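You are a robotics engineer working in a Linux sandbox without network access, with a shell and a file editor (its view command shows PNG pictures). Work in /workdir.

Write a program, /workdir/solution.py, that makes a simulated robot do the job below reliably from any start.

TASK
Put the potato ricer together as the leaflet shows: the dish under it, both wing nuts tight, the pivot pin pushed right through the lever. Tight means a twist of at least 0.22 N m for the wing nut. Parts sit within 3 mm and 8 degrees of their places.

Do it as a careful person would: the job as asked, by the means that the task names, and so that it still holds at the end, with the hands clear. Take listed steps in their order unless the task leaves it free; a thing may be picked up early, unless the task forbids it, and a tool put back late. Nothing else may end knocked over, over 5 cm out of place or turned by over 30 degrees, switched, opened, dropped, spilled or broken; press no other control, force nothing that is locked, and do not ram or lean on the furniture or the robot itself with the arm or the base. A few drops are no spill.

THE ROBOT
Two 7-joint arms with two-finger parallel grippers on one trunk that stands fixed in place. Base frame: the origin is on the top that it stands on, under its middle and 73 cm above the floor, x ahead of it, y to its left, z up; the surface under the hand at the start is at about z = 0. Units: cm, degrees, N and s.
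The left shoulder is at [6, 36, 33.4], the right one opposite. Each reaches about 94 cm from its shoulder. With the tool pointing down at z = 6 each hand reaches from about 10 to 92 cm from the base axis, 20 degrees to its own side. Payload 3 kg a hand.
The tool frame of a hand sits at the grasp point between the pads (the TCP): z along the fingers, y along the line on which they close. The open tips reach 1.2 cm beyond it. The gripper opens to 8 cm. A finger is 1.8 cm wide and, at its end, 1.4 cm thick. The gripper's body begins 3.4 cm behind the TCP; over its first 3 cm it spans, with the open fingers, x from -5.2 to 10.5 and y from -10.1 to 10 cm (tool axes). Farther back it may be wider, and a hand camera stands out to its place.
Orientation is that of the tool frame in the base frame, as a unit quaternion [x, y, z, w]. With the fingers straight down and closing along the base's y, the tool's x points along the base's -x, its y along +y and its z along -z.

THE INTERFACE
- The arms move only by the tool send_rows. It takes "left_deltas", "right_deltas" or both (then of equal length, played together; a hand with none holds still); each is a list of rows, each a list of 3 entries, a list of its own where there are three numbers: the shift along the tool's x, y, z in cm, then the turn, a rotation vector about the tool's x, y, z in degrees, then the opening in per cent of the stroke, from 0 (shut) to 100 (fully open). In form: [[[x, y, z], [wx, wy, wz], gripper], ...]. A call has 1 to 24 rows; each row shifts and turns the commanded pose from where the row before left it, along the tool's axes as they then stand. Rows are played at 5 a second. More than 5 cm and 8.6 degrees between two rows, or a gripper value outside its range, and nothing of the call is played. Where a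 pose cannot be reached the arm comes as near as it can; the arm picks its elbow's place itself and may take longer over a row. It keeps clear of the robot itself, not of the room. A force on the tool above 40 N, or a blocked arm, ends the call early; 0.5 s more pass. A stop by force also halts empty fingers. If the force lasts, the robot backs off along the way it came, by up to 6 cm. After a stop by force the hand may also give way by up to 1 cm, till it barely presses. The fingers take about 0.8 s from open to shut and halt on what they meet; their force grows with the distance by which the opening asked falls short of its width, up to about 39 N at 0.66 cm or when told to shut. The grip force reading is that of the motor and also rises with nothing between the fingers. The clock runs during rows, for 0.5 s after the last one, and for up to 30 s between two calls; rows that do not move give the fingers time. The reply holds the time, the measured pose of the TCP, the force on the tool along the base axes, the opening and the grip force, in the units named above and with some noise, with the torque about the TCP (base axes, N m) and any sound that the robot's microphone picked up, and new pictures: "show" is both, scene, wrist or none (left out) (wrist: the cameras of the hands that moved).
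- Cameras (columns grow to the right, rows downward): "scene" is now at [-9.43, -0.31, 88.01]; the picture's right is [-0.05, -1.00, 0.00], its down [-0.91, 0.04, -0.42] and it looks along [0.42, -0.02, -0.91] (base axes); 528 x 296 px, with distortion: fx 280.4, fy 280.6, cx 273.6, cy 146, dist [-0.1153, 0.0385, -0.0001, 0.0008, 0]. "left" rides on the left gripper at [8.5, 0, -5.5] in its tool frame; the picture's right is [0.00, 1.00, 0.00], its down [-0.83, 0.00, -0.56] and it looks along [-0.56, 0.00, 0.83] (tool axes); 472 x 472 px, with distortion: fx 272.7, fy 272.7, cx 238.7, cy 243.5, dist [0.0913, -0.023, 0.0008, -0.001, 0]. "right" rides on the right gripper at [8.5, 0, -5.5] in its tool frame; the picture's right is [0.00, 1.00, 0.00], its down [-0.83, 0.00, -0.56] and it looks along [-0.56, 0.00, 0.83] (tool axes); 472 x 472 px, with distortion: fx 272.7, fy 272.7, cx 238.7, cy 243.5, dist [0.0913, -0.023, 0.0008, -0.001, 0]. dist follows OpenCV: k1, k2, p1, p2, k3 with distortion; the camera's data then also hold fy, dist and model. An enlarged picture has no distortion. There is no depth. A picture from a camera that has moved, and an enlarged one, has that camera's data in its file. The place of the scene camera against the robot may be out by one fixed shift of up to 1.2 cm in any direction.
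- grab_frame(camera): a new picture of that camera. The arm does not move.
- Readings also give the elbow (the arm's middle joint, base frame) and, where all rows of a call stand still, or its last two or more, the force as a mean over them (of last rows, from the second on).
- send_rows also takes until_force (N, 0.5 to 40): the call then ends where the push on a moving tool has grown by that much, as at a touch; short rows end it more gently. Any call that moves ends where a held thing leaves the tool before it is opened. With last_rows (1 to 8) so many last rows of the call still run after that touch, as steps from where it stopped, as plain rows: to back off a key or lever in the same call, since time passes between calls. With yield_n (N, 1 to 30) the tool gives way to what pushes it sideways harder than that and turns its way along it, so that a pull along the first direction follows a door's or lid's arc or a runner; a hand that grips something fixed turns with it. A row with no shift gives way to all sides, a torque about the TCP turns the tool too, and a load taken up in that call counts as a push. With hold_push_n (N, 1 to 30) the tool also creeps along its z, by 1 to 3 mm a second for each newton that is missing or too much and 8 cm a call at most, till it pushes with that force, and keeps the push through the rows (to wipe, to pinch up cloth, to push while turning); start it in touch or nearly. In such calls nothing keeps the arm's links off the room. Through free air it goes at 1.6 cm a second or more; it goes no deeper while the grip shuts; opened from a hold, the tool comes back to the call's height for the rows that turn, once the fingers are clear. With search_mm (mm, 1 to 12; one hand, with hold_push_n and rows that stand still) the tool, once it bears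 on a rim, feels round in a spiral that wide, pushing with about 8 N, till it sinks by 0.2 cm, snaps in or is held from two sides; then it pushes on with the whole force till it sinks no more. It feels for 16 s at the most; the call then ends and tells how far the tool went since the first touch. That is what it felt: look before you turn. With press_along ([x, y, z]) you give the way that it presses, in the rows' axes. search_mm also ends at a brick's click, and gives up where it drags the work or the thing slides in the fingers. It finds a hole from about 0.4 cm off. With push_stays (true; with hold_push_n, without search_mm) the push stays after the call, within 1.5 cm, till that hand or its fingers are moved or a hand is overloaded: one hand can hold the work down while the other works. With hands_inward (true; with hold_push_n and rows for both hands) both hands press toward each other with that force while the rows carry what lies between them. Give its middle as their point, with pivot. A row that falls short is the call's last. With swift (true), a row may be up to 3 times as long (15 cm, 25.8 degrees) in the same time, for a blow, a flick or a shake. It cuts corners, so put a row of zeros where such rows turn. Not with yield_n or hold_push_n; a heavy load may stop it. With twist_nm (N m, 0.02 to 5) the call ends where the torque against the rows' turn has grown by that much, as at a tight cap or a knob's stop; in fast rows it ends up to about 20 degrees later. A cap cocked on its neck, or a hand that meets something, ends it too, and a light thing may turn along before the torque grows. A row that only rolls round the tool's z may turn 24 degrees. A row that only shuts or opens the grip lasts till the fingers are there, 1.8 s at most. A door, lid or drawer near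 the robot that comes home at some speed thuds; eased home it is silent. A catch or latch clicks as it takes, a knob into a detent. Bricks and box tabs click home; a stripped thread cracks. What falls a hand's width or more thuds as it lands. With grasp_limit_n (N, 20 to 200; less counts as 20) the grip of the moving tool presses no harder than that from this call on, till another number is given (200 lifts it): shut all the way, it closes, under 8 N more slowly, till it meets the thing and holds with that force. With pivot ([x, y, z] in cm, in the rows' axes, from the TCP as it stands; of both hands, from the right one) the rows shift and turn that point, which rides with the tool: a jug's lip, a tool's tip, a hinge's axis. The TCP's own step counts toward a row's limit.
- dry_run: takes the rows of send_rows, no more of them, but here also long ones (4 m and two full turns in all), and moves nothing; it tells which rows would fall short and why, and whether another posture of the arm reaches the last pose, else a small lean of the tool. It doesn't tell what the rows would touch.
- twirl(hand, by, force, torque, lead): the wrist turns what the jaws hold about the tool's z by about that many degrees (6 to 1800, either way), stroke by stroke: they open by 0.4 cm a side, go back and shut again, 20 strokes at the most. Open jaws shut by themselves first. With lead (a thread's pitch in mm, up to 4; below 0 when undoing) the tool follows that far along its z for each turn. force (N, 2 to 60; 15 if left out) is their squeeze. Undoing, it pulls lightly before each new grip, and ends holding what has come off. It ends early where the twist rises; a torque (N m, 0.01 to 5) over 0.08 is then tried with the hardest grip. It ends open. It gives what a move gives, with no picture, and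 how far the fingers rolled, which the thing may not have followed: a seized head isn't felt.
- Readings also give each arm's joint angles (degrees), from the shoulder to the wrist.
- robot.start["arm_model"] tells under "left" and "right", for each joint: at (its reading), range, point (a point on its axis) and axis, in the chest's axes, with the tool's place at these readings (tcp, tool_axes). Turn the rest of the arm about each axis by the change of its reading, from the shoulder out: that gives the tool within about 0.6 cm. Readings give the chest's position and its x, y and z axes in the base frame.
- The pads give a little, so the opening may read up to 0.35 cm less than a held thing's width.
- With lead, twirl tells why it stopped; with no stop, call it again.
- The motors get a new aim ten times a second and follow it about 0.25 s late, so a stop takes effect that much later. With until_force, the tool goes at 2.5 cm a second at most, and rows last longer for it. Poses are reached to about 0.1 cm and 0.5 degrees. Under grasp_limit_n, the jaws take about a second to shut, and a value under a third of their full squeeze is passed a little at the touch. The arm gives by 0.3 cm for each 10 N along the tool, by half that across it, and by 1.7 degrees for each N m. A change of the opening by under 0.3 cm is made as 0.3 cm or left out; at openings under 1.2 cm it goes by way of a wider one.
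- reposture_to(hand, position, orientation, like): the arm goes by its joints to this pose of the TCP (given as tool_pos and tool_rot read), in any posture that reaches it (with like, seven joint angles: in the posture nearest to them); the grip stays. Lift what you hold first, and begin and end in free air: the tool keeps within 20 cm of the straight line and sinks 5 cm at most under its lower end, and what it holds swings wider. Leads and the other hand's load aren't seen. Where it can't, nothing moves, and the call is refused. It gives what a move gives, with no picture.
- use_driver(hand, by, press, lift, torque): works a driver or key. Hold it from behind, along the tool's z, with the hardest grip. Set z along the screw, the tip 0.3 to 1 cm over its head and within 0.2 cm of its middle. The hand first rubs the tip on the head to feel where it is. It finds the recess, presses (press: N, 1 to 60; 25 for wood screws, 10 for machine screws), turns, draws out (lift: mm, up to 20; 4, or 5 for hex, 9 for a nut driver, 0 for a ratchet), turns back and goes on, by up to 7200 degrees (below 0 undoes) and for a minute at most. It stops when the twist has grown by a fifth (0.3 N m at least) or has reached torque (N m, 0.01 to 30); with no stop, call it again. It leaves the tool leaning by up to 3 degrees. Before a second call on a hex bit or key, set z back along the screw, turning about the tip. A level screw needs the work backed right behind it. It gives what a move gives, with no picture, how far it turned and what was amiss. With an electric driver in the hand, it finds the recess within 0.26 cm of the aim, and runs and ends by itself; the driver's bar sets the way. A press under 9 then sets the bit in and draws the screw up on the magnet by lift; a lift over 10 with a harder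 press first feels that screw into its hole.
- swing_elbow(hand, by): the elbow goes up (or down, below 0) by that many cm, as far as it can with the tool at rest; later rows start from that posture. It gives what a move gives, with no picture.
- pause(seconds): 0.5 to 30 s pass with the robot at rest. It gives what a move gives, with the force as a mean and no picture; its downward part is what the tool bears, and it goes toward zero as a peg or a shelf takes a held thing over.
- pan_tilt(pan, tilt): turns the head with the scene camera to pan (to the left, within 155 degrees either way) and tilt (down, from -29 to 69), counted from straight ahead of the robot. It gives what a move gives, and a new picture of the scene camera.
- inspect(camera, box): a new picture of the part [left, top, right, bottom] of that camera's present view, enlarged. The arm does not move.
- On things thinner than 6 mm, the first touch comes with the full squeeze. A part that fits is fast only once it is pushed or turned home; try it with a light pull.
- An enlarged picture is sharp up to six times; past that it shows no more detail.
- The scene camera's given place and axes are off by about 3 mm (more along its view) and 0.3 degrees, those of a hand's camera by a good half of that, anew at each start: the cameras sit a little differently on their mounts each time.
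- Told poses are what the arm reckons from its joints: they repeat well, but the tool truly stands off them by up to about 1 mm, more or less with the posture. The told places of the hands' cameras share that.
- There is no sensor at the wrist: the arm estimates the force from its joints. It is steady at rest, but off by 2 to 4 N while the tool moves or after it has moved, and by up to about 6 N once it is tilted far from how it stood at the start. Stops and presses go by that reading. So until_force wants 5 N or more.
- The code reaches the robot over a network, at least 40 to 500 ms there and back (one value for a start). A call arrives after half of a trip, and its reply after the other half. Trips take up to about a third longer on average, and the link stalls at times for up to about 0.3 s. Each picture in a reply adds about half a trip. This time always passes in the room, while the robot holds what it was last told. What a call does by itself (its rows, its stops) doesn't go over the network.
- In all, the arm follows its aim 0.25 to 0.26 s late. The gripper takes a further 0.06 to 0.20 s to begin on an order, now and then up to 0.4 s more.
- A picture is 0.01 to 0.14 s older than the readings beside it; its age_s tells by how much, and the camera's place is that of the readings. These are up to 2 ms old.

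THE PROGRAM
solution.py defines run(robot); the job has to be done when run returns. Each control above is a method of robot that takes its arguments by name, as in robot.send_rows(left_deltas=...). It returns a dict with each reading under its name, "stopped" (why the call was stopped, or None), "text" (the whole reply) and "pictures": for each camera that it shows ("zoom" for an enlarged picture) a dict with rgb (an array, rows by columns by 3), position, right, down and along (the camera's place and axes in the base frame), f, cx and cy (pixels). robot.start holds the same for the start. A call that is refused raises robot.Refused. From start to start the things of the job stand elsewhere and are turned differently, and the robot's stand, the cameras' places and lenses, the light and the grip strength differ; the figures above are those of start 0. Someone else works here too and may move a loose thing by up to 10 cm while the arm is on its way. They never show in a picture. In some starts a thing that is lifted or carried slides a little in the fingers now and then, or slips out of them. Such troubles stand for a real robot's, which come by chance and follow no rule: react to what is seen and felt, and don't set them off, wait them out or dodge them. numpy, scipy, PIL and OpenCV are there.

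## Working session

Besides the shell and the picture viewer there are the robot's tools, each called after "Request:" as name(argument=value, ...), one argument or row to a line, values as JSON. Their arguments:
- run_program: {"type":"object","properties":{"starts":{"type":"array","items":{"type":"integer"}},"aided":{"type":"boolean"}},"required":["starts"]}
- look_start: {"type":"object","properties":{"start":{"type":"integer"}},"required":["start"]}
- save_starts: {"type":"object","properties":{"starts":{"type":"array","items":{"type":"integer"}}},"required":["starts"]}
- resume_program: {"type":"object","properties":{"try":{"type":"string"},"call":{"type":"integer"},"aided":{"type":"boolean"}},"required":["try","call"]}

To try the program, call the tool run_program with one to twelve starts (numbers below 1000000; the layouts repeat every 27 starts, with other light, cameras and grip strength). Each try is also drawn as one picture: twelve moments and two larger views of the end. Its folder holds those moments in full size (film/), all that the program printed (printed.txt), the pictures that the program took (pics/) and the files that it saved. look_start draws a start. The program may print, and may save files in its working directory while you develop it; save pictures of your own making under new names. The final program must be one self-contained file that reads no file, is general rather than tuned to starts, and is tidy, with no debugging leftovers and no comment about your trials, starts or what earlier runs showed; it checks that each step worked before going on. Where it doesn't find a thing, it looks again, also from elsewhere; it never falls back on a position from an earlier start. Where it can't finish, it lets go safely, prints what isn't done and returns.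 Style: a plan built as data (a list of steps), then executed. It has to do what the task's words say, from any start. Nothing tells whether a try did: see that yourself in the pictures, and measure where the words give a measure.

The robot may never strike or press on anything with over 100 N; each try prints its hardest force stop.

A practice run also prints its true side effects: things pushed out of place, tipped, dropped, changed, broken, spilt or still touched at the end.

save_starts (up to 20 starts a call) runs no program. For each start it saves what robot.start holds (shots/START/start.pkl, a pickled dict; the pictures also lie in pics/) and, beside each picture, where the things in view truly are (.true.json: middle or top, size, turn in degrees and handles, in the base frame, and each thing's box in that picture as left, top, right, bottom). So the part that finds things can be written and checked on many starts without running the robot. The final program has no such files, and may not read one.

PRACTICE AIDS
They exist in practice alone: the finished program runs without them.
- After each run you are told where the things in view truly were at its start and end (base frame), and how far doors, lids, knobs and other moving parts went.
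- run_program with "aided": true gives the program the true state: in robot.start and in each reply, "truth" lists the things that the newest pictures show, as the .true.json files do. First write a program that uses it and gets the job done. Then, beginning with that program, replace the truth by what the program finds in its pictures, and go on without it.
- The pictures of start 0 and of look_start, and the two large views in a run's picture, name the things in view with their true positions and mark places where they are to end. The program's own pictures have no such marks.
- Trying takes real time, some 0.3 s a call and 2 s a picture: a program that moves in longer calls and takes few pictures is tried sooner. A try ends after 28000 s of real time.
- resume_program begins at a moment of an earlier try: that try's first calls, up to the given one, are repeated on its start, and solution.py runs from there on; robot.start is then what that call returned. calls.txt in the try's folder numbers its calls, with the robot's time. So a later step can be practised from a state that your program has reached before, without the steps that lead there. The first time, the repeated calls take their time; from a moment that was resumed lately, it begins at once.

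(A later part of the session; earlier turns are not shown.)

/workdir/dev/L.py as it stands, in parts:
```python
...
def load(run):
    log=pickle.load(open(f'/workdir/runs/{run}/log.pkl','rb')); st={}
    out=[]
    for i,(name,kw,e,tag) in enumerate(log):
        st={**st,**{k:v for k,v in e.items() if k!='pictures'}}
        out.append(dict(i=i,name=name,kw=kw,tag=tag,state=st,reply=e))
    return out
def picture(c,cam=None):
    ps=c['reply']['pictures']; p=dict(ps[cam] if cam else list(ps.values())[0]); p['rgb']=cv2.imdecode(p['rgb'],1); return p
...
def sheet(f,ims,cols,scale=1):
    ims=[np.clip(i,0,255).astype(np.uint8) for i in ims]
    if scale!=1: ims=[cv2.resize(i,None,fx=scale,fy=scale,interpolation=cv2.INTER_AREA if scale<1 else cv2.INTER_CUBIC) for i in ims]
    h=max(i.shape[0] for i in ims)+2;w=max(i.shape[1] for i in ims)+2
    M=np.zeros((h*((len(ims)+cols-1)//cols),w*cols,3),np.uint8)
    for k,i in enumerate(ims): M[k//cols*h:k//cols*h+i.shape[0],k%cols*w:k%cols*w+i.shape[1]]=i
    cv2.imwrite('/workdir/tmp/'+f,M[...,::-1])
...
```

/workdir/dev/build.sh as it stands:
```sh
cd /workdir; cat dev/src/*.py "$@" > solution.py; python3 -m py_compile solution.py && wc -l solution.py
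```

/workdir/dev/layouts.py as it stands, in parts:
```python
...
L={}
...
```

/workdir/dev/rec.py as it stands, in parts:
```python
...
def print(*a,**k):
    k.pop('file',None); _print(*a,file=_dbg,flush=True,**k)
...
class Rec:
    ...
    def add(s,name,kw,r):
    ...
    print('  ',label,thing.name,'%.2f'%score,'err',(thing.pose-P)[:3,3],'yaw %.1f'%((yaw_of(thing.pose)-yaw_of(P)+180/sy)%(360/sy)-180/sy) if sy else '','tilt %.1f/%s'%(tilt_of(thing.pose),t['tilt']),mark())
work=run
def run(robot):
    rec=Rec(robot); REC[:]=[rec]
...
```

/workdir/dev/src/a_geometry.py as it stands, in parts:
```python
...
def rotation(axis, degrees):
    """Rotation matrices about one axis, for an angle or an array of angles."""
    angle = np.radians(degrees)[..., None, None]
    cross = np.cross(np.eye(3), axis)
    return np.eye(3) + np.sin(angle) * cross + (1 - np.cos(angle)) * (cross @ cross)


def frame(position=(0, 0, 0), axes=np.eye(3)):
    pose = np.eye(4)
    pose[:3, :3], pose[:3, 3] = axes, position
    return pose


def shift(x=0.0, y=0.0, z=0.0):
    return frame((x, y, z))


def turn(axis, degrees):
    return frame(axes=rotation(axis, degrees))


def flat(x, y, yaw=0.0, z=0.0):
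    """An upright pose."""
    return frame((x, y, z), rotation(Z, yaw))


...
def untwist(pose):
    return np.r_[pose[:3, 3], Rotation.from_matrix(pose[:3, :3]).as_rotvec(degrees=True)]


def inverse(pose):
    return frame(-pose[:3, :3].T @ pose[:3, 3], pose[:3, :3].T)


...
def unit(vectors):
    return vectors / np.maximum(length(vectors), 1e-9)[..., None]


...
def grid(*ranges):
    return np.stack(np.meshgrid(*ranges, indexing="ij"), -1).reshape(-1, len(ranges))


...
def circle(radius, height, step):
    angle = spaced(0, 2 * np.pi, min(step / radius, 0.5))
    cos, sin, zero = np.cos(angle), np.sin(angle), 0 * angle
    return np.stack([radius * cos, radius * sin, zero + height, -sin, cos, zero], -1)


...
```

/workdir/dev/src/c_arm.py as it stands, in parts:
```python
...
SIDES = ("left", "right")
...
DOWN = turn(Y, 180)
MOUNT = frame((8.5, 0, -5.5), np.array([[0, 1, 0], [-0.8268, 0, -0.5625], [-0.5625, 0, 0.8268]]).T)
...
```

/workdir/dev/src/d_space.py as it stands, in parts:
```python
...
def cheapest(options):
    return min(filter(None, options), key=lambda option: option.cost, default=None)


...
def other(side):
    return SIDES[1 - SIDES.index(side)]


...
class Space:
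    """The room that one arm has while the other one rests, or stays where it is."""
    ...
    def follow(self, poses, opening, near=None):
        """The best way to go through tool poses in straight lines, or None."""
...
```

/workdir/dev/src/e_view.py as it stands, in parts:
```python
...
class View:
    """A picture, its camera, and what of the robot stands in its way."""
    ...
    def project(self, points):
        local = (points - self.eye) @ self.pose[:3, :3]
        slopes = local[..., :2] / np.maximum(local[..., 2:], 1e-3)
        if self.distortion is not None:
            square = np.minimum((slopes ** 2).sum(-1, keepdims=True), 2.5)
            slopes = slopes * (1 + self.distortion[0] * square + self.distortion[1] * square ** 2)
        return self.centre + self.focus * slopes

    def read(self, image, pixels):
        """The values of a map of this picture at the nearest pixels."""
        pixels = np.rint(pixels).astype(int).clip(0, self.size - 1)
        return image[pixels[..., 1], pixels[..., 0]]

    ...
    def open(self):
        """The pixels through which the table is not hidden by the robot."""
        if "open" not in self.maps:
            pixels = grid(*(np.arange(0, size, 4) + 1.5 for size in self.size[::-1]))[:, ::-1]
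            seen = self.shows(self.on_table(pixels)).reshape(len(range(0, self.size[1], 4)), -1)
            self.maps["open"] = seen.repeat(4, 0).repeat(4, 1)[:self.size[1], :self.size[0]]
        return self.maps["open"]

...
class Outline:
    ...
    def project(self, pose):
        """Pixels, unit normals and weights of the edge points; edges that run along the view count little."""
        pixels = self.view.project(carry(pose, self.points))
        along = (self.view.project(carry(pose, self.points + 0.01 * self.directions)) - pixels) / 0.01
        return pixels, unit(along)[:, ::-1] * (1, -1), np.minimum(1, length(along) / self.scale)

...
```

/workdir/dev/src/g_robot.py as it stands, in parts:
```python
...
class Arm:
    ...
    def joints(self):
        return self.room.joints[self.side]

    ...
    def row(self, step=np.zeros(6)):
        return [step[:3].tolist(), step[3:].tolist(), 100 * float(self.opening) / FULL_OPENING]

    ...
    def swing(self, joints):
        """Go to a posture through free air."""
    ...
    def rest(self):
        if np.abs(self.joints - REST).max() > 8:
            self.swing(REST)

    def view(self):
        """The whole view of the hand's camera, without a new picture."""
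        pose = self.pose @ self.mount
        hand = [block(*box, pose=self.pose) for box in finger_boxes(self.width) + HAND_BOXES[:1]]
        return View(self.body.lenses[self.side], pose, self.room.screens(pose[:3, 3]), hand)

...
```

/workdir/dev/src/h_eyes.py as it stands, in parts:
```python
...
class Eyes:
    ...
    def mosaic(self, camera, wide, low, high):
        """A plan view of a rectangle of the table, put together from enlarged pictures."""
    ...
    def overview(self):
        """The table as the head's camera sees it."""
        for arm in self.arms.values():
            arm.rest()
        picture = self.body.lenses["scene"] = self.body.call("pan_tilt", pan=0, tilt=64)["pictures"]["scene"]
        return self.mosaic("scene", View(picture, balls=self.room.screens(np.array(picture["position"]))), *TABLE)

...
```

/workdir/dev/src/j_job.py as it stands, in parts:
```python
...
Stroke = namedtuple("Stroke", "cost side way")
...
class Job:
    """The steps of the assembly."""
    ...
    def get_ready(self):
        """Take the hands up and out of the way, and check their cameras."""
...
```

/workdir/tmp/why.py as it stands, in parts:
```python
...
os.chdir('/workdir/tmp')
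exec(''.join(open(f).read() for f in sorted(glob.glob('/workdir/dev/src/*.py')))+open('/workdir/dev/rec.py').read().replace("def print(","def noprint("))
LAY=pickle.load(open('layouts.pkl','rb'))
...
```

View /workdir/tmp/m1.png

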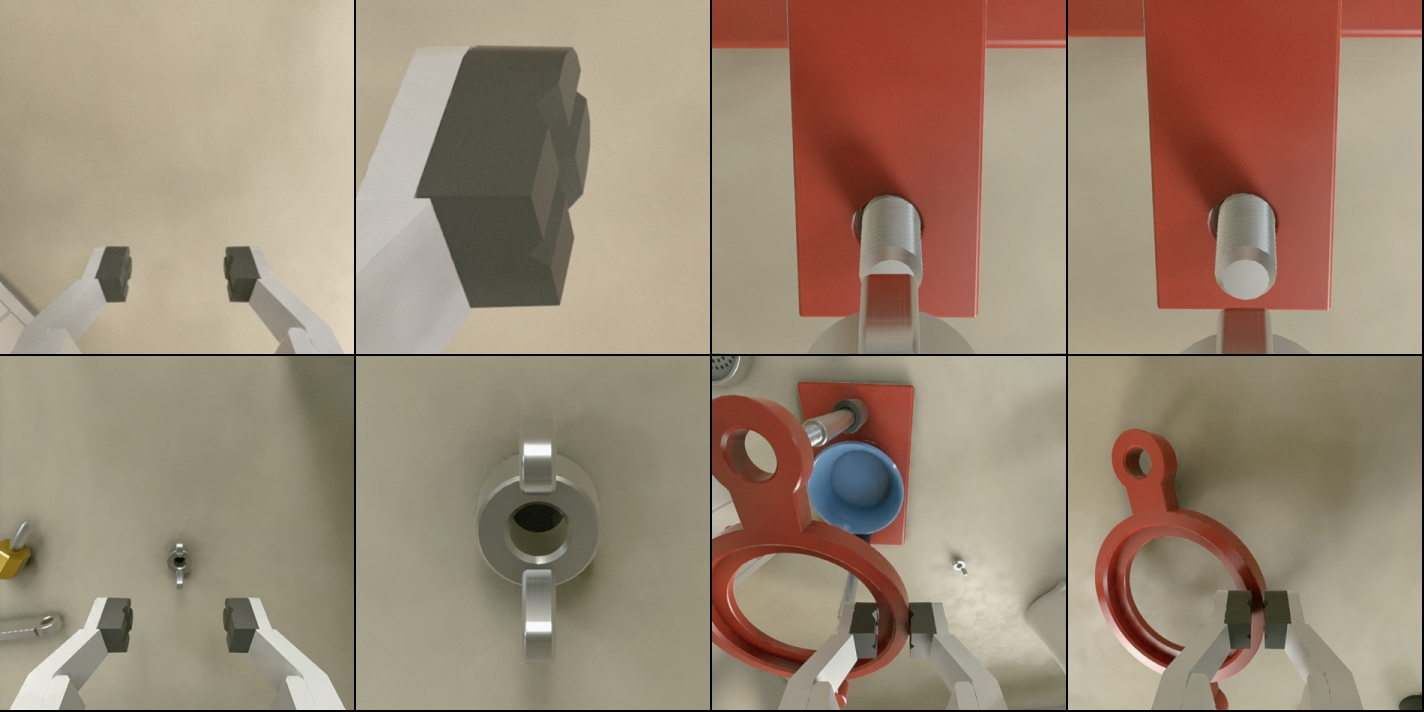

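```bash
cd /workdir && cat > dev/d4.py <<'EOF'

def work(robot):
    job=Job(robot); job.get_ready(); E=job.eyes; R=job.room
    robot.tag='scene'; views=[E.overview()]
    E.add(views,'leaflet'); E.add(views,'leaflet'); E.add(views,'stand')
    st=[t for t in robot.truth if t['name']=='ricer stand'][0]['centre']; s=np.sign(st[1])
    def look(eyes,target,tag,fn):
        opts=[]
        for side in SIDES:
            space=Space(R,side)
            for eye in eyes:
                for yaw in range(0,360,30):
                    along=unit(target-eye); right=unit(np.cross(along,rotation(Z,yaw)@X))
                    w=space.follow([frame(eye,np.array([right,np.cross(along,right),along]).T)@inverse(MOUNT)],8,R.joints[side])
                    opts.append(w and Stroke(w.cost,side,w))
        p=cheapest(opts); print(tag,p and (p.side,p.cost))
        if not p: return
        arm=job.arms[p.side]; job.arms[other(p.side)].rest(); arm.swing(p.way.posture); robot.tag=tag; fn(arm); robot.tag=''
    for x,y in((16,58*s),(42,48*s),(42,0),(14,0)):
        t=np.array([x,y,0.])
        look([t+rotation(Z,b*(np.sign(y) or 1))@X*back+42*Z for b in range(-90,91,45) for back in ((12,20) if x<30 else (-14,-6,4))],t,'look %d %d'%(x,y),lambda arm:E.mosaic(arm.side,arm.view(),(x-25,y-30),(x+25,y+30)))
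    if abs(st[1]+robot.start['left_tool_pos'][0])>0 and MASTLOOK(robot):
        for eye in((8,24,22),(26,10,22)):
            look([np.array(eye)+d for d in grid((-3,3.),(-3,3.),(0,5.))],np.array([0,0,7.]),'mast',lambda arm:robot.grab_frame(camera=arm.side))
        arm=job.arms['left']; job.arms['right'].rest()
        for start,d in((flat(2,18,90,25),-Y),(flat(2,18,90,7),-Y),(flat(20,0,0,25),-X),(flat(20,0,0,7),-X),(flat(2,25,0,25),-Y)):
            P=start@DOWN@turn(Z,180); w=Space(R,'left').follow([shift(z=max(0,25-P[2,3]))@P],3)
            if not w: P=P@turn(Z,180); w=Space(R,'left').follow([shift(z=max(0,25-P[2,3]))@P],3)
            if not w: print('no way'); continue
            arm.swing(w.posture); print('dry',P[:3,3],'camera to',P[:3,0],d)
            rows=[arm.row(untwist(inverse(arm.pose)@P))]+[arm.row(np.r_[d@P[:3,:3],0,0,0])]*20
            print(robot.dry_run(left_deltas=rows)['text'][:400])
def MASTLOOK(robot): return [t for t in robot.truth if t['name']=='ricer stand'][0]['centre'][1]<-10
EOF
python3 - <<'EOF'
import re
s=open('/workdir/dev/rec.py').read()
s=s.replace("work=run\n","work=run\n")
open('/workdir/dev/rec.py','w').write(s)
EOF
bash dev/build.sh dev/rec.py dev/d4.py
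```

```text
1832 solution.py
```

Request:
run_program(
  starts=[1,2,13,17,18,21,22,23,24,25],
  aided=true,
)

```text
start 1: the program ran to its end; ended at 66 s after 71 calls; force stops 0; side effects: none; picture: runs/023_start1/film.png
truly, at the start (base frame, cm): ricer stand middle [21.9, -23.8, 9.2], turned -95.0 degrees; mash dish middle [14.4, -2.2, 2.2], turned -111.0 degrees; spacer tube middle [9.2, 11.3, 2.8], turned -101.0 degrees; spacer tube middle [15.0, 12.1, 2.8], turned -61.0 degrees; ricer cradle middle [34.0, 2.7, 0.5], turned -93.0 degrees; ricing sieve middle [34.7, -13.4, 1.0], turned -91.0 degrees; ricer barrel middle [38.7, -26.5, 3.0], turned -105.0 degrees; ricer plunger middle [35.3, -38.4, 5.5], turned -79.0 degrees; ricer lever middle [21.9, -60.6, 0.9], turned -113.0 degrees; pivot pin middle [31.9, -50.3, 1.0], turned -66.0 degrees; wing nut middle [14.2, 17.7, 1.0], turned -98.0 degrees; wing nut middle [37.1, -48.9, 1.0], turned -78.0 degrees; ricer leaflet middle [54.8, -20.0, 13.3], turned -91.0 degrees
truly, at the end (base frame, cm): ricer stand middle [21.9, -23.8, 9.2], turned -95.0 degrees; mash dish middle [14.4, -2.2, 2.2], turned -111.0 degrees; spacer tube middle [9.2, 11.3, 2.8], turned -101.0 degrees; spacer tube middle [15.0, 12.1, 2.8], turned -61.0 degrees; ricer cradle middle [34.0, 2.7, 0.5], turned -93.0 degrees; ricing sieve middle [34.7, -13.4, 1.0], turned -91.0 degrees; ricer barrel middle [38.7, -26.5, 3.0], turned -105.0 degrees; ricer plunger middle [35.3, -38.4, 5.5], turned -79.0 degrees; ricer bridge middle [21.1, -44.4, 2.4], turned -92.0 degrees; ricer lever middle [21.9, -60.6, 0.9], turned -113.0 degrees; pivot pin middle [31.9, -50.3, 1.0], turned -66.0 degrees; wing nut middle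 [14.2, 17.7, 1.0], turned -98.0 degrees; wing nut middle [37.1, -48.9, 1.0], turned -78.0 degrees; ricer leaflet middle [54.8, -20.0, 13.3], turned -91.0 degrees

start 2: the program ran to its end; ended at 54 s after 72 calls; force stops 0; side effects: none; picture: runs/023_start2/film.png
truly, at the start (base frame, cm): ricer stand middle [21.6, -16.2, 9.2], turned -106.0 degrees; mash dish middle [17.9, 3.2, 2.2], turned -121.0 degrees; spacer tube middle [13.3, 14.7, 2.8], turned -76.0 degrees; spacer tube middle [25.9, 16.3, 2.8], turned -60.0 degrees; ricer cradle middle [39.8, 5.7, 0.5], turned -96.0 degrees; ricing sieve middle [38.0, -8.9, 1.0], turned -89.0 degrees; ricer barrel middle [42.5, -21.7, 3.0], turned -91.0 degrees; ricer plunger middle [40.9, -31.9, 5.5], turned -101.0 degrees; ricer bridge middle [24.6, -39.1, 2.4], turned -75.0 degrees; ricer lever middle [33.4, -56.2, 0.9], turned -114.0 degrees; pivot pin middle [38.6, -44.3, 1.0], turned -81.0 degrees; wing nut middle [51.5, -41.1, 1.0], turned -67.0 degrees; ricer leaflet middle [59.3, -15.8, 13.3], turned -85.0 degrees; green lid knob middle [23.5, -67.5, 1.7], turned -180.0 degrees; short vented board middle [37.5, -80.5, 3.2], turned -90.0 degrees; short vented board middle [33.5, -80.5, 3.2], turned -90.0 degrees
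truly, at the end (base frame, cm): ricer stand middle [21.6, -16.2, 9.2], turned -106.0 degrees; mash dish middle [17.9, 3.2, 2.2], turned -121.0 degrees; spacer tube middle [13.3, 14.7, 2.8], turned -76.0 degrees; spacer tube middle [25.9, 16.3, 2.8], turned -60.0 degrees; ricer cradle middle [39.8, 5.7, 0.5], turned -96.0 degrees; ricing sieve middle [38.0, -8.9, 1.0], turned -89.0 degrees; ricer barrel middle [42.5, -21.7, 3.0], turned -91.0 degrees; ricer plunger middle [40.9, -31.9, 5.5], turned -101.0 degrees; ricer bridge middle [24.6, -39.1, 2.4], turned -75.0 degrees; ricer lever middle [33.4, -56.2, 0.9], turned -114.0 degrees; pivot pin middle [38.6, -44.3, 1.0], turned -81.0 degrees; ricer leaflet middle [59.3, -15.8, 13.3], turned -85.0 degrees

start 13: the program ran to its end; ended at 54 s after 71 calls; force stops 0; side effects: none; picture: runs/023_start13/film.png
truly, at the start (base frame, cm): ricer stand middle [24.0, -20.4, 9.2], turned -98.0 degrees; mash dish middle [20.3, -1.7, 2.2], turned -104.0 degrees; spacer tube middle [10.5, -3.2, 2.8], turned -65.0 degrees; spacer tube middle [24.2, 7.5, 2.8], turned -98.0 degrees; ricer cradle middle [37.0, 1.4, 0.5], turned -104.0 degrees; ricing sieve middle [39.6, -15.7, 1.0], turned -92.0 degrees; ricer barrel middle [37.8, -27.8, 3.0], turned -52.0 degrees; ricer plunger middle [36.3, -39.5, 5.5], turned -69.0 degrees; ricer bridge middle [23.0, -44.9, 2.4], turned -83.0 degrees; ricer lever middle [31.8, -60.8, 0.9], turned -107.0 degrees; pivot pin middle [44.3, -37.8, 1.0], turned -93.0 degrees; wing nut middle [21.7, 19.6, 1.0], turned -115.0 degrees; wing nut middle [42.8, -48.3, 1.0], turned -80.0 degrees; ricer leaflet middle [58.5, -23.0, 13.3], turned -86.0 degrees
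truly, at the end (base frame, cm): ricer stand middle [24.0, -20.4, 9.2], turned -98.0 degrees; mash dish middle [20.3, -1.7, 2.2], turned -104.0 degrees; spacer tube middle [10.5, -3.2, 2.8], turned -65.0 degrees; spacer tube middle [24.2, 7.5, 2.8], turned -98.0 degrees; ricer cradle middle [37.0, 1.4, 0.5], turned -104.0 degrees; ricing sieve middle [39.6, -15.7, 1.0], turned -92.0 degrees; ricer barrel middle [37.8, -27.8, 3.0], turned -52.0 degrees; ricer plunger middle [36.3, -39.5, 5.5], turned -69.0 degrees; ricer bridge middle [23.0, -44.9, 2.4], turned -83.0 degrees; ricer lever middle [31.8, -60.8, 0.9], turned -107.0 degrees; pivot pin middle [44.3, -37.8, 1.0], turned -93.0 degrees; wing nut middle [21.7, 19.6, 1.0], turned -115.0 degrees; wing nut middle [42.8, -48.3, 1.0], turned -80.0 degrees

start 17: the program ran to its end; ended at 75 s after 71 calls; force stops 0; side effects: none; picture: runs/023_start17/film.png
truly, at the start (base frame, cm): ricer stand middle [17.4, -21.1, 9.2], turned -89.0 degrees; mash dish middle [17.1, -2.7, 2.2], turned -84.0 degrees; spacer tube middle [14.2, 11.9, 2.8], turned -108.0 degrees; spacer tube middle [21.7, 7.0, 2.8], turned -71.0 degrees; ricer cradle middle [36.2, 3.7, 0.5], turned -95.0 degrees; ricing sieve middle [37.1, -14.4, 1.0], turned -113.0 degrees; ricer barrel middle [36.0, -30.1, 3.0], turned -102.0 degrees; ricer plunger middle [35.5, -40.9, 5.5], turned -102.0 degrees; ricer bridge middle [22.9, -41.5, 2.4], turned -88.0 degrees; pivot pin middle [33.6, -49.2, 1.0], turned -116.0 degrees; wing nut middle [26.4, 5.6, 1.0], turned -115.0 degrees; wing nut middle [46.0, -46.2, 1.0], turned -44.0 degrees; ricer leaflet middle [54.9, -18.5, 13.3], turned -93.0 degrees
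truly, at the end (base frame, cm): ricer stand middle [17.4, -21.1, 9.2], turned -89.0 degrees; mash dish middle [17.1, -2.7, 2.2], turned -84.0 degrees; spacer tube middle [14.2, 11.9, 2.8], turned -108.0 degrees; spacer tube middle [21.7, 7.0, 2.8], turned -71.0 degrees; ricer cradle middle [36.2, 3.7, 0.5], turned -95.0 degrees; ricing sieve middle [37.1, -14.4, 1.0], turned -113.0 degrees; ricer barrel middle [36.0, -30.1, 3.0], turned -102.0 degrees; ricer plunger middle [35.5, -40.9, 5.5], turned -102.0 degrees; ricer bridge middle [22.9, -41.5, 2.4], turned -88.0 degrees; ricer lever middle [16.8, -60.4, 0.9], turned -106.0 degrees; pivot pin middle [33.6, -49.2, 1.0], turned -116.0 degrees; wing nut middle [26.4, 5.6, 1.0], turned -115.0 degrees; wing nut middle [46.0, -46.2, 1.0], turned -44.0 degrees; ricer leaflet middle [54.9, -18.5, 13.3], turned -93.0 degrees

start 18: the program ran to its end; ended at 55 s after 71 calls; force stops 0; side effects: none; picture: runs/023_start18/film.png
truly, at the start (base frame, cm): ricer stand middle [22.9, -18.3, 9.2], turned -67.0 degrees; mash dish middle [17.2, 3.2, 2.2], turned -109.0 degrees; spacer tube middle [6.5, 6.0, 2.8], turned -99.0 degrees; spacer tube middle [16.4, 12.7, 2.8], turned -95.0 degrees; ricer cradle middle [38.7, 4.2, 0.5], turned -68.0 degrees; ricing sieve middle [40.2, -11.8, 1.0], turned -105.0 degrees; ricer barrel middle [41.0, -22.5, 3.0], turned -95.0 degrees; ricer plunger middle [40.6, -35.2, 5.5], turned -89.0 degrees; ricer bridge middle [23.3, -39.8, 2.4], turned -90.0 degrees; pivot pin middle [32.9, -42.3, 1.0], turned -81.0 degrees; wing nut middle [19.0, 19.9, 1.0], turned -107.0 degrees; wing nut middle [37.2, -44.2, 1.0], turned -96.0 degrees; ricer leaflet middle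 [59.0, -22.2, 13.3], turned -86.0 degrees; short vented board middle [41.5, -80.5, 3.2], turned -90.0 degrees; short vented board middle [45.5, -80.5, 3.2], turned -90.0 degrees; short vented board middle [37.5, -80.5, 3.2], turned -90.0 degrees
truly, at the end (base frame, cm): ricer stand middle [22.9, -18.3, 9.2], turned -67.0 degrees; mash dish middle [17.2, 3.2, 2.2], turned -109.0 degrees; spacer tube middle [6.5, 6.0, 2.8], turned -99.0 degrees; spacer tube middle [16.4, 12.7, 2.8], turned -95.0 degrees; ricer cradle middle [38.7, 4.2, 0.5], turned -68.0 degrees; ricing sieve middle [40.2, -11.8, 1.0], turned -105.0 degrees; ricer barrel middle [41.0, -22.5, 3.0], turned -95.0 degrees; ricer plunger middle [40.6, -35.2, 5.5], turned -89.0 degrees; ricer bridge middle [23.3, -39.8, 2.4], turned -90.0 degrees; ricer lever middle [18.8, -55.0, 0.9], turned -112.0 degrees; pivot pin middle [32.9, -42.3, 1.0], turned -81.0 degrees; wing nut middle [19.0, 19.9, 1.0], turned -107.0 degrees; wing nut middle [37.2, -44.2, 1.0], turned -96.0 degrees

start 21: the program ran to its end; ended at 70 s after 71 calls; force stops 0; side effects: none; picture: runs/023_start21/film.png
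truly, at the start (base frame, cm): ricer stand middle [17.3, -21.6, 9.2], turned -95.0 degrees; mash dish middle [12.8, -1.4, 2.2], turned -94.0 degrees; spacer tube middle [13.8, 7.2, 2.8], turned -118.0 degrees; spacer tube middle [22.7, 0.9, 2.8], turned -67.0 degrees; ricer cradle middle [31.8, 1.2, 0.5], turned -94.0 degrees; ricing sieve middle [35.9, -13.9, 1.0], turned -89.0 degrees; ricer barrel middle [38.2, -27.7, 3.0], turned -118.0 degrees; ricer plunger middle [36.0, -39.6, 5.5], turned -94.0 degrees; ricer bridge middle [22.6, -42.9, 2.4], turned -97.0 degrees; ricer lever middle [27.1, -61.9, 0.9], turned -126.0 degrees; pivot pin middle [34.6, -50.5, 1.0], turned -97.0 degrees; wing nut middle [45.5, -49.8, 1.0], turned -97.0 degrees; ricer leaflet middle [55.2, -20.5, 13.3], turned -92.0 degrees
truly, at the end (base frame, cm): ricer stand middle [17.3, -21.6, 9.2], turned -95.0 degrees; mash dish middle [12.8, -1.4, 2.2], turned -94.0 degrees; spacer tube middle [13.8, 7.2, 2.8], turned -118.0 degrees; spacer tube middle [22.7, 0.9, 2.8], turned -67.0 degrees; ricer cradle middle [31.8, 1.2, 0.5], turned -94.0 degrees; ricing sieve middle [35.9, -13.9, 1.0], turned -89.0 degrees; ricer barrel middle [38.2, -27.7, 3.0], turned -118.0 degrees; ricer plunger middle [36.0, -39.6, 5.5], turned -94.0 degrees; ricer bridge middle [22.6, -42.9, 2.4], turned -97.0 degrees; ricer lever middle [27.1, -61.9, 0.9], turned -126.0 degrees; pivot pin middle [34.6, -50.5, 1.0], turned -97.0 degrees; wing nut middle [17.1, 13.7, 1.0], turned -116.0 degrees; wing nut middle [45.5, -49.8, 1.0], turned -97.0 degrees; ricer leaflet middle [55.2, -20.5, 13.3], turned -92.0 degrees

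start 22: the program ran to its end; ended at 54 s after 71 calls; force stops 0; side effects: none; picture: runs/023_start22/film.png
truly, at the start (base frame, cm): ricer stand middle [21.2, -31.6, 9.2], turned -95.0 degrees; mash dish middle [20.1, -11.1, 2.2], turned -87.0 degrees; spacer tube middle [10.2, -2.1, 2.8], turned -81.0 degrees; spacer tube middle [19.1, 2.8, 2.8], turned -71.0 degrees; ricer cradle middle [32.6, -5.6, 0.5], turned -91.0 degrees; ricing sieve middle [36.2, -23.3, 1.0], turned -111.0 degrees; ricer barrel middle [35.8, -37.2, 3.0], turned -107.0 degrees; ricer plunger middle [34.6, -50.2, 5.5], turned -60.0 degrees; ricer lever middle [19.2, -72.4, 0.9], turned -80.0 degrees; pivot pin middle [32.0, -62.6, 1.0], turned -122.0 degrees; wing nut middle [13.5, 3.3, 1.0], turned -127.0 degrees; wing nut middle [51.0, -50.9, 1.0], turned -105.0 degrees; ricer leaflet middle [55.5, -23.2, 13.3], turned -91.0 degrees
truly, at the end (base frame, cm): ricer stand middle [21.2, -31.6, 9.2], turned -95.0 degrees; mash dish middle [20.1, -11.1, 2.2], turned -87.0 degrees; spacer tube middle [10.2, -2.1, 2.8], turned -81.0 degrees; spacer tube middle [19.1, 2.8, 2.8], turned -71.0 degrees; ricer cradle middle [32.6, -5.6, 0.5], turned -91.0 degrees; ricing sieve middle [36.2, -23.3, 1.0], turned -111.0 degrees; ricer barrel middle [35.8, -37.2, 3.0], turned -107.0 degrees; ricer plunger middle [34.6, -50.2, 5.5], turned -60.0 degrees; ricer bridge middle [10.5, -52.9, 2.4], turned -85.0 degrees; ricer lever middle [19.2, -72.4, 0.9], turned -80.0 degrees; pivot pin middle [32.0, -62.6, 1.0], turned -122.0 degrees; wing nut middle [13.5, 3.3, 1.0], turned -127.0 degrees; wing nut middle [51.0, -50.9, 1.0], turned -105.0 degrees; ricer leaflet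 middle [55.5, -23.2, 13.3], turned -91.0 degrees

start 23: the program ran to its end; ended at 73 s after 71 calls; force stops 0; side effects: none; picture: runs/023_start23/film.png
truly, at the start (base frame, cm): ricer stand middle [24.2, -30.9, 9.2], turned -80.0 degrees; mash dish middle [7.9, -20.1, 2.2], turned -109.0 degrees; spacer tube middle [13.9, -5.8, 2.8], turned -119.0 degrees; spacer tube middle [17.1, 0.8, 2.8], turned -57.0 degrees; ricer cradle middle [34.5, -3.4, 0.5], turned -107.0 degrees; ricing sieve middle [38.1, -19.5, 1.0], turned -92.0 degrees; ricer barrel middle [38.6, -36.5, 3.0], turned -85.0 degrees; ricer plunger middle [31.7, -47.4, 5.5], turned -69.0 degrees; ricer lever middle [27.8, -70.9, 0.9], turned -86.0 degrees; wing nut middle [22.2, 4.7, 1.0], turned -64.0 degrees; wing nut middle [40.4, -60.0, 1.0], turned -79.0 degrees; ricer leaflet middle [54.7, -28.9, 13.3], turned -90.0 degrees
truly, at the end (base frame, cm): ricer stand middle [24.2, -30.9, 9.2], turned -80.0 degrees; mash dish middle [7.9, -20.1, 2.2], turned -109.0 degrees; spacer tube middle [13.9, -5.8, 2.8], turned -119.0 degrees; spacer tube middle [17.1, 0.8, 2.8], turned -57.0 degrees; ricer cradle middle [34.5, -3.4, 0.5], turned -107.0 degrees; ricing sieve middle [38.1, -19.5, 1.0], turned -92.0 degrees; ricer barrel middle [38.6, -36.5, 3.0], turned -85.0 degrees; ricer plunger middle [31.7, -47.4, 5.5], turned -69.0 degrees; ricer bridge middle [10.2, -53.9, 2.4], turned -83.0 degrees; ricer lever middle [27.8, -70.9, 0.9], turned -86.0 degrees; pivot pin middle [20.1, -59.9, 1.0], turned -89.0 degrees; wing nut middle [22.2, 4.7, 1.0], turned -64.0 degrees; wing nut middle [40.4, -60.0, 1.0], turned -79.0 degrees

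start 24: the program ran to its end; ended at 46 s after 61 calls; force stops 0; side effects: none; picture: runs/023_start24/film.png
truly, at the start (base frame, cm): ricer stand middle [25.6, 33.4, 9.2], turned -97.0 degrees; mash dish middle [23.9, 52.8, 2.2], turned -86.0 degrees; spacer tube middle [15.1, 51.1, 2.8], turned -121.0 degrees; spacer tube middle [19.3, 62.9, 2.8], turned -57.0 degrees; ricer cradle middle [41.1, 60.3, 0.5], turned -83.0 degrees; ricing sieve middle [39.9, 44.1, 1.0], turned -61.0 degrees; ricer barrel middle [40.3, 26.1, 3.0], turned -94.0 degrees; ricer plunger middle [39.4, 13.8, 5.5], turned -73.0 degrees; ricer bridge middle [15.6, 11.7, 2.4], turned -79.0 degrees; ricer lever middle [25.1, -6.3, 0.9], turned -77.0 degrees; pivot pin middle [30.5, 13.0, 1.0], turned -117.0 degrees; wing nut middle [18.5, 68.8, 1.0], turned -92.0 degrees; ricer leaflet middle [59.4, 31.4, 13.3], turned -92.0 degrees; short vented board middle [45.5, -30.5, 3.2], turned -90.0 degrees
truly, at the end (base frame, cm): ricer stand middle [25.6, 33.4, 9.2], turned -97.0 degrees; mash dish middle [23.9, 52.8, 2.2], turned -86.0 degrees; spacer tube middle [15.1, 51.1, 2.8], turned -121.0 degrees; spacer tube middle [19.3, 62.9, 2.8], turned -57.0 degrees; ricer cradle middle [41.1, 60.3, 0.5], turned -83.0 degrees; ricing sieve middle [39.9, 44.1, 1.0], turned -61.0 degrees; ricer barrel middle [40.3, 26.1, 3.0], turned -94.0 degrees; ricer plunger middle [39.4, 13.8, 5.5], turned -73.0 degrees; ricer bridge middle [15.6, 11.7, 2.4], turned -79.0 degrees; ricer lever middle [25.1, -6.3, 0.9], turned -77.0 degrees; pivot pin middle [30.5, 13.0, 1.0], turned -117.0 degrees; wing nut middle [18.5, 68.8, 1.0], turned -92.0 degrees; wing nut middle [44.3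, 1.9, 1.0], turned -81.0 degrees; green lid knob middle [23.5, -17.5, 1.7], turned 180.0 degrees; ricer leaflet middle [59.4, 31.4, 13.3], turned -92.0 degrees

start 25: the program ran to its end; ended at 41 s after 61 calls; force stops 0; side effects: none; picture: runs/023_start25/film.png
truly, at the start (base frame, cm): ricer stand middle [24.7, 33.2, 9.2], turned -64.0 degrees; mash dish middle [23.0, 53.3, 2.2], turned -100.0 degrees; spacer tube middle [32.4, 56.1, 2.8], turned -75.0 degrees; ricer cradle middle [41.1, 60.3, 0.5], turned -87.0 degrees; ricing sieve middle [41.6, 39.2, 1.0], turned -82.0 degrees; ricer barrel middle [40.8, 26.7, 3.0], turned -87.0 degrees; ricer plunger middle [36.2, 14.8, 5.5], turned -103.0 degrees; ricer bridge middle [19.2, 10.8, 2.4], turned -84.0 degrees; ricer lever middle [35.2, -6.5, 0.9], turned -88.0 degrees; pivot pin middle [46.1, 16.0, 1.0], turned -72.0 degrees; wing nut middle [32.3, 66.1, 1.0], turned -113.0 degrees; wing nut middle [49.1, 5.6, 1.0], turned -92.0 degrees; ricer leaflet middle [58.5, 42.0, 13.3], turned -88.0 degrees; green lid knob middle [23.5, -17.5, 1.7], turned 180.0 degrees
truly, at the end (base frame, cm): ricer stand middle [24.7, 33.2, 9.2], turned -64.0 degrees; mash dish middle [23.0, 53.3, 2.2], turned -100.0 degrees; spacer tube middle [32.4, 56.1, 2.8], turned -75.0 degrees; ricer cradle middle [41.1, 60.3, 0.5], turned -87.0 degrees; ricing sieve middle [41.6, 39.2, 1.0], turned -82.0 degrees; ricer barrel middle [40.8, 26.7, 3.0], turned -87.0 degrees; ricer plunger middle [36.2, 14.8, 5.5], turned -103.0 degrees; ricer bridge middle [19.2, 10.8, 2.4], turned -84.0 degrees; ricer lever middle [35.2, -6.5, 0.9], turned -88.0 degrees; pivot pin middle [46.1, 16.0, 1.0], turned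 -72.0 degrees; wing nut middle [32.3, 66.1, 1.0], turned -113.0 degrees; wing nut middle [49.1, 5.6, 1.0], turned -92.0 degrees; green lid knob middle [23.5, -17.5, 1.7], turned 180.0 degrees
```

```bash
cd /workdir; sed -i 's/if int(f.split(.\/.)\[3\]\[:3\])<18: continue/if int(f.split("\/")[3][:3]) not in(18,19,20,21,23): continue/' dev/layouts.py && python3 dev/layouts.py; grep -v -e identify runs/023_start2/dbg.txt | cut -c1-330; python3 - <<'EOF'
exec(open('/workdir/dev/L.py').read())
ims=[]
for run in ('023_start2','023_start18'):
  for c in load(run):
    if c['name']=='grab_frame':
        v=View(picture(c)); im=cv2.resize(np.clip(255*(v.rgb/255)**.6,0,255).astype(np.uint8),None,fx=1.4,fy=1.4)
        for ax,col in((X,(255,0,0)),(Y,(0,255,0)),(Z,(0,0,255))):
            for k in range(0,21 if ax is Z else 11,1):
                p=(v.project(ax*k)+.5)*1.4; cv2.circle(im,tuple(p.round().astype(int)),3 if k%5==0 else 1,col,-1)
        ims.append(im); print(c['i'],v.eye)
sheet('m1.png',ims[:2],2)
EOF
```

```text
{0: 14, 1: 14, 2: 14, 3: 14, 4: 14, 5: 14, 6: 14, 7: 14, 8: 14, 9: 14, 10: 14, 11: 14, 12: 14, 13: 14, 14: 14, 15: 14, 16: 14, 17: 14, 18: 14, 19: 14, 20: 14, 21: 14, 22: 14, 23: 14, 24: 14, 25: 14, 26: 14}
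mount left [ 0.05 -0.07 -0.21] 0.24
mount right [ 0.11 -0.09 -0.28] 0.29
look 16 -58 ('right', np.float64(2.6179297105443506))
look 42 -48 ('right', np.float64(1.060194975254126))
look 42 0 ('right', np.float64(2.6822520139057557))
look 14 0 ('right', np.float64(2.641848304250732))
mast ('right', np.float64(6.705375369595226))
mast ('right', np.float64(3.9780108103306637))
no way
no way
dry [20.  0. 25.] camera to [1. 0. 0.] [-1. -0. -0.]
   #71 dry_run  left hand would fall short: row 19, 20, 21 (row 19: the arm would meet the robot's body; short by 0.9 cm and 0.0 degrees; no clear posture reaches the last pose from here; it does with the tool turned
left hand would fall short: row 19, 20, 21 (row 19: the arm would meet the robot's body; short by 0.9 cm and 0.0 degrees; no clear posture reaches the last pose from here; it does with the tool turned by [0.0, 30.0, 0.0] degrees about the base axes)
dry [20.  0.  7.] camera to [1. 0. 0.] [-1. -0. -0.]
   #72 dry_run  left hand would fall short: row 15, 16, 17, 18, 19, 20, 21 (row 15: the arm would meet the robot's body; short by 0.9 cm and 0.0 degrees; no clear posture reaches the last pose from here)
left hand would fall short: row 15, 16, 17, 18, 19, 20, 21 (row 15: the arm would meet the robot's body; short by 0.9 cm and 0.0 degrees; no clear posture reaches the last pose from here)
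no way
63 [11.   20.95 22.02]
65 [29.06 12.89 27.11]
63 [11.   21.04 22.05]
65 [29.   13.02 27.08]
```

View /workdir/tmp/m1.png

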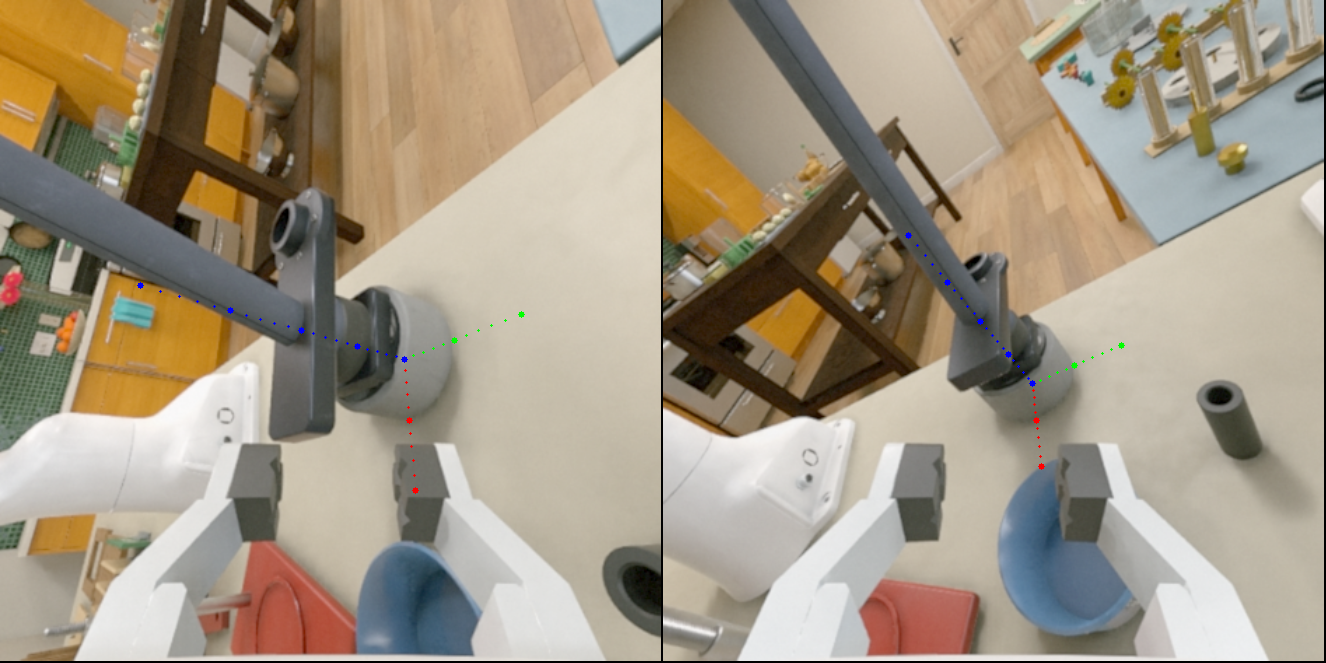

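```bash
cd /workdir && python3 - <<'EOF'
exec(open('/workdir/dev/L.py').read())
log=load('023_start2'); V=[View(picture(log[i])) for i in(63,65)]
from scipy.optimize import least_squares
def tri(a,b):
    r=least_squares(lambda p:np.r_[(V[0].project(p)+.5)*1.4-a,(V[1].project(p)+.5)*1.4-b],[0,0,5.]); return r.x,np.abs(r.fun).max().round(1)
print('top +y',tri((311,432),(337,358)),'top -y',tri((273,437),(287,376)),'bottom +y',tri((332,428),(349,372)))
print('ring',tri((284,222),(315,262)))
def on(v,px,axis,val):
    r=least_squares(lambda p:np.r_[(v.project(p)+.5)*1.4-px,10*(p[axis]-val)],[0,0,5.]); return r.x
print('pole front edge',[on(V[0],p,1,-1.2) for p in((290,343),(0,223))],'rear',[on(V[0],p,1,1.2) for p in((302,303),(0,137))])
print('pole2',[on(V[1],p,1,0) for p in((90,0),(200,170),(300,305))])
print('foot',on(V[0],(453,352),2,0),on(V[0],(395,417),2,0),on(V[1],(412,375),2,0))
print('arm foot',on(V[1],(190,420),2,0),on(V[1],(165,545),2,0),on(V[1],(130,580),2,0))
EOF
```

```text
top +y (array([ 7.34,  2.54, 10.54]), np.float64(0.2)) top -y (array([ 6.98, -2.05, 10.66]), np.float64(1.6)) bottom +y (array([6.97, 2.29, 8.77]), np.float64(2.6))
ring (array([-7.62,  0.8 , 12.07]), np.float64(0.9))
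pole front edge [array([ 0.61, -1.2 , 10.12]), array([-1.82, -1.2 , 26.04])] rear [array([-1.36,  1.2 , 10.65]), array([-4.74,  1.2 , 26.62])]
pole2 [array([-5.04,  0.  , 35.7 ]), array([-1.29,  0.  , 25.2 ]), array([ 0.64,  0.  , 12.61])]
foot [ 0.89  4.78 -0.  ] [ 4.55 -1.53 -0.  ] [ 1.41  4.81 -0.  ]
arm foot [ -8.56 -30.3    0.  ] [ 10.02 -26.23   0.  ] [ 12.44 -30.12   0.  ]
```

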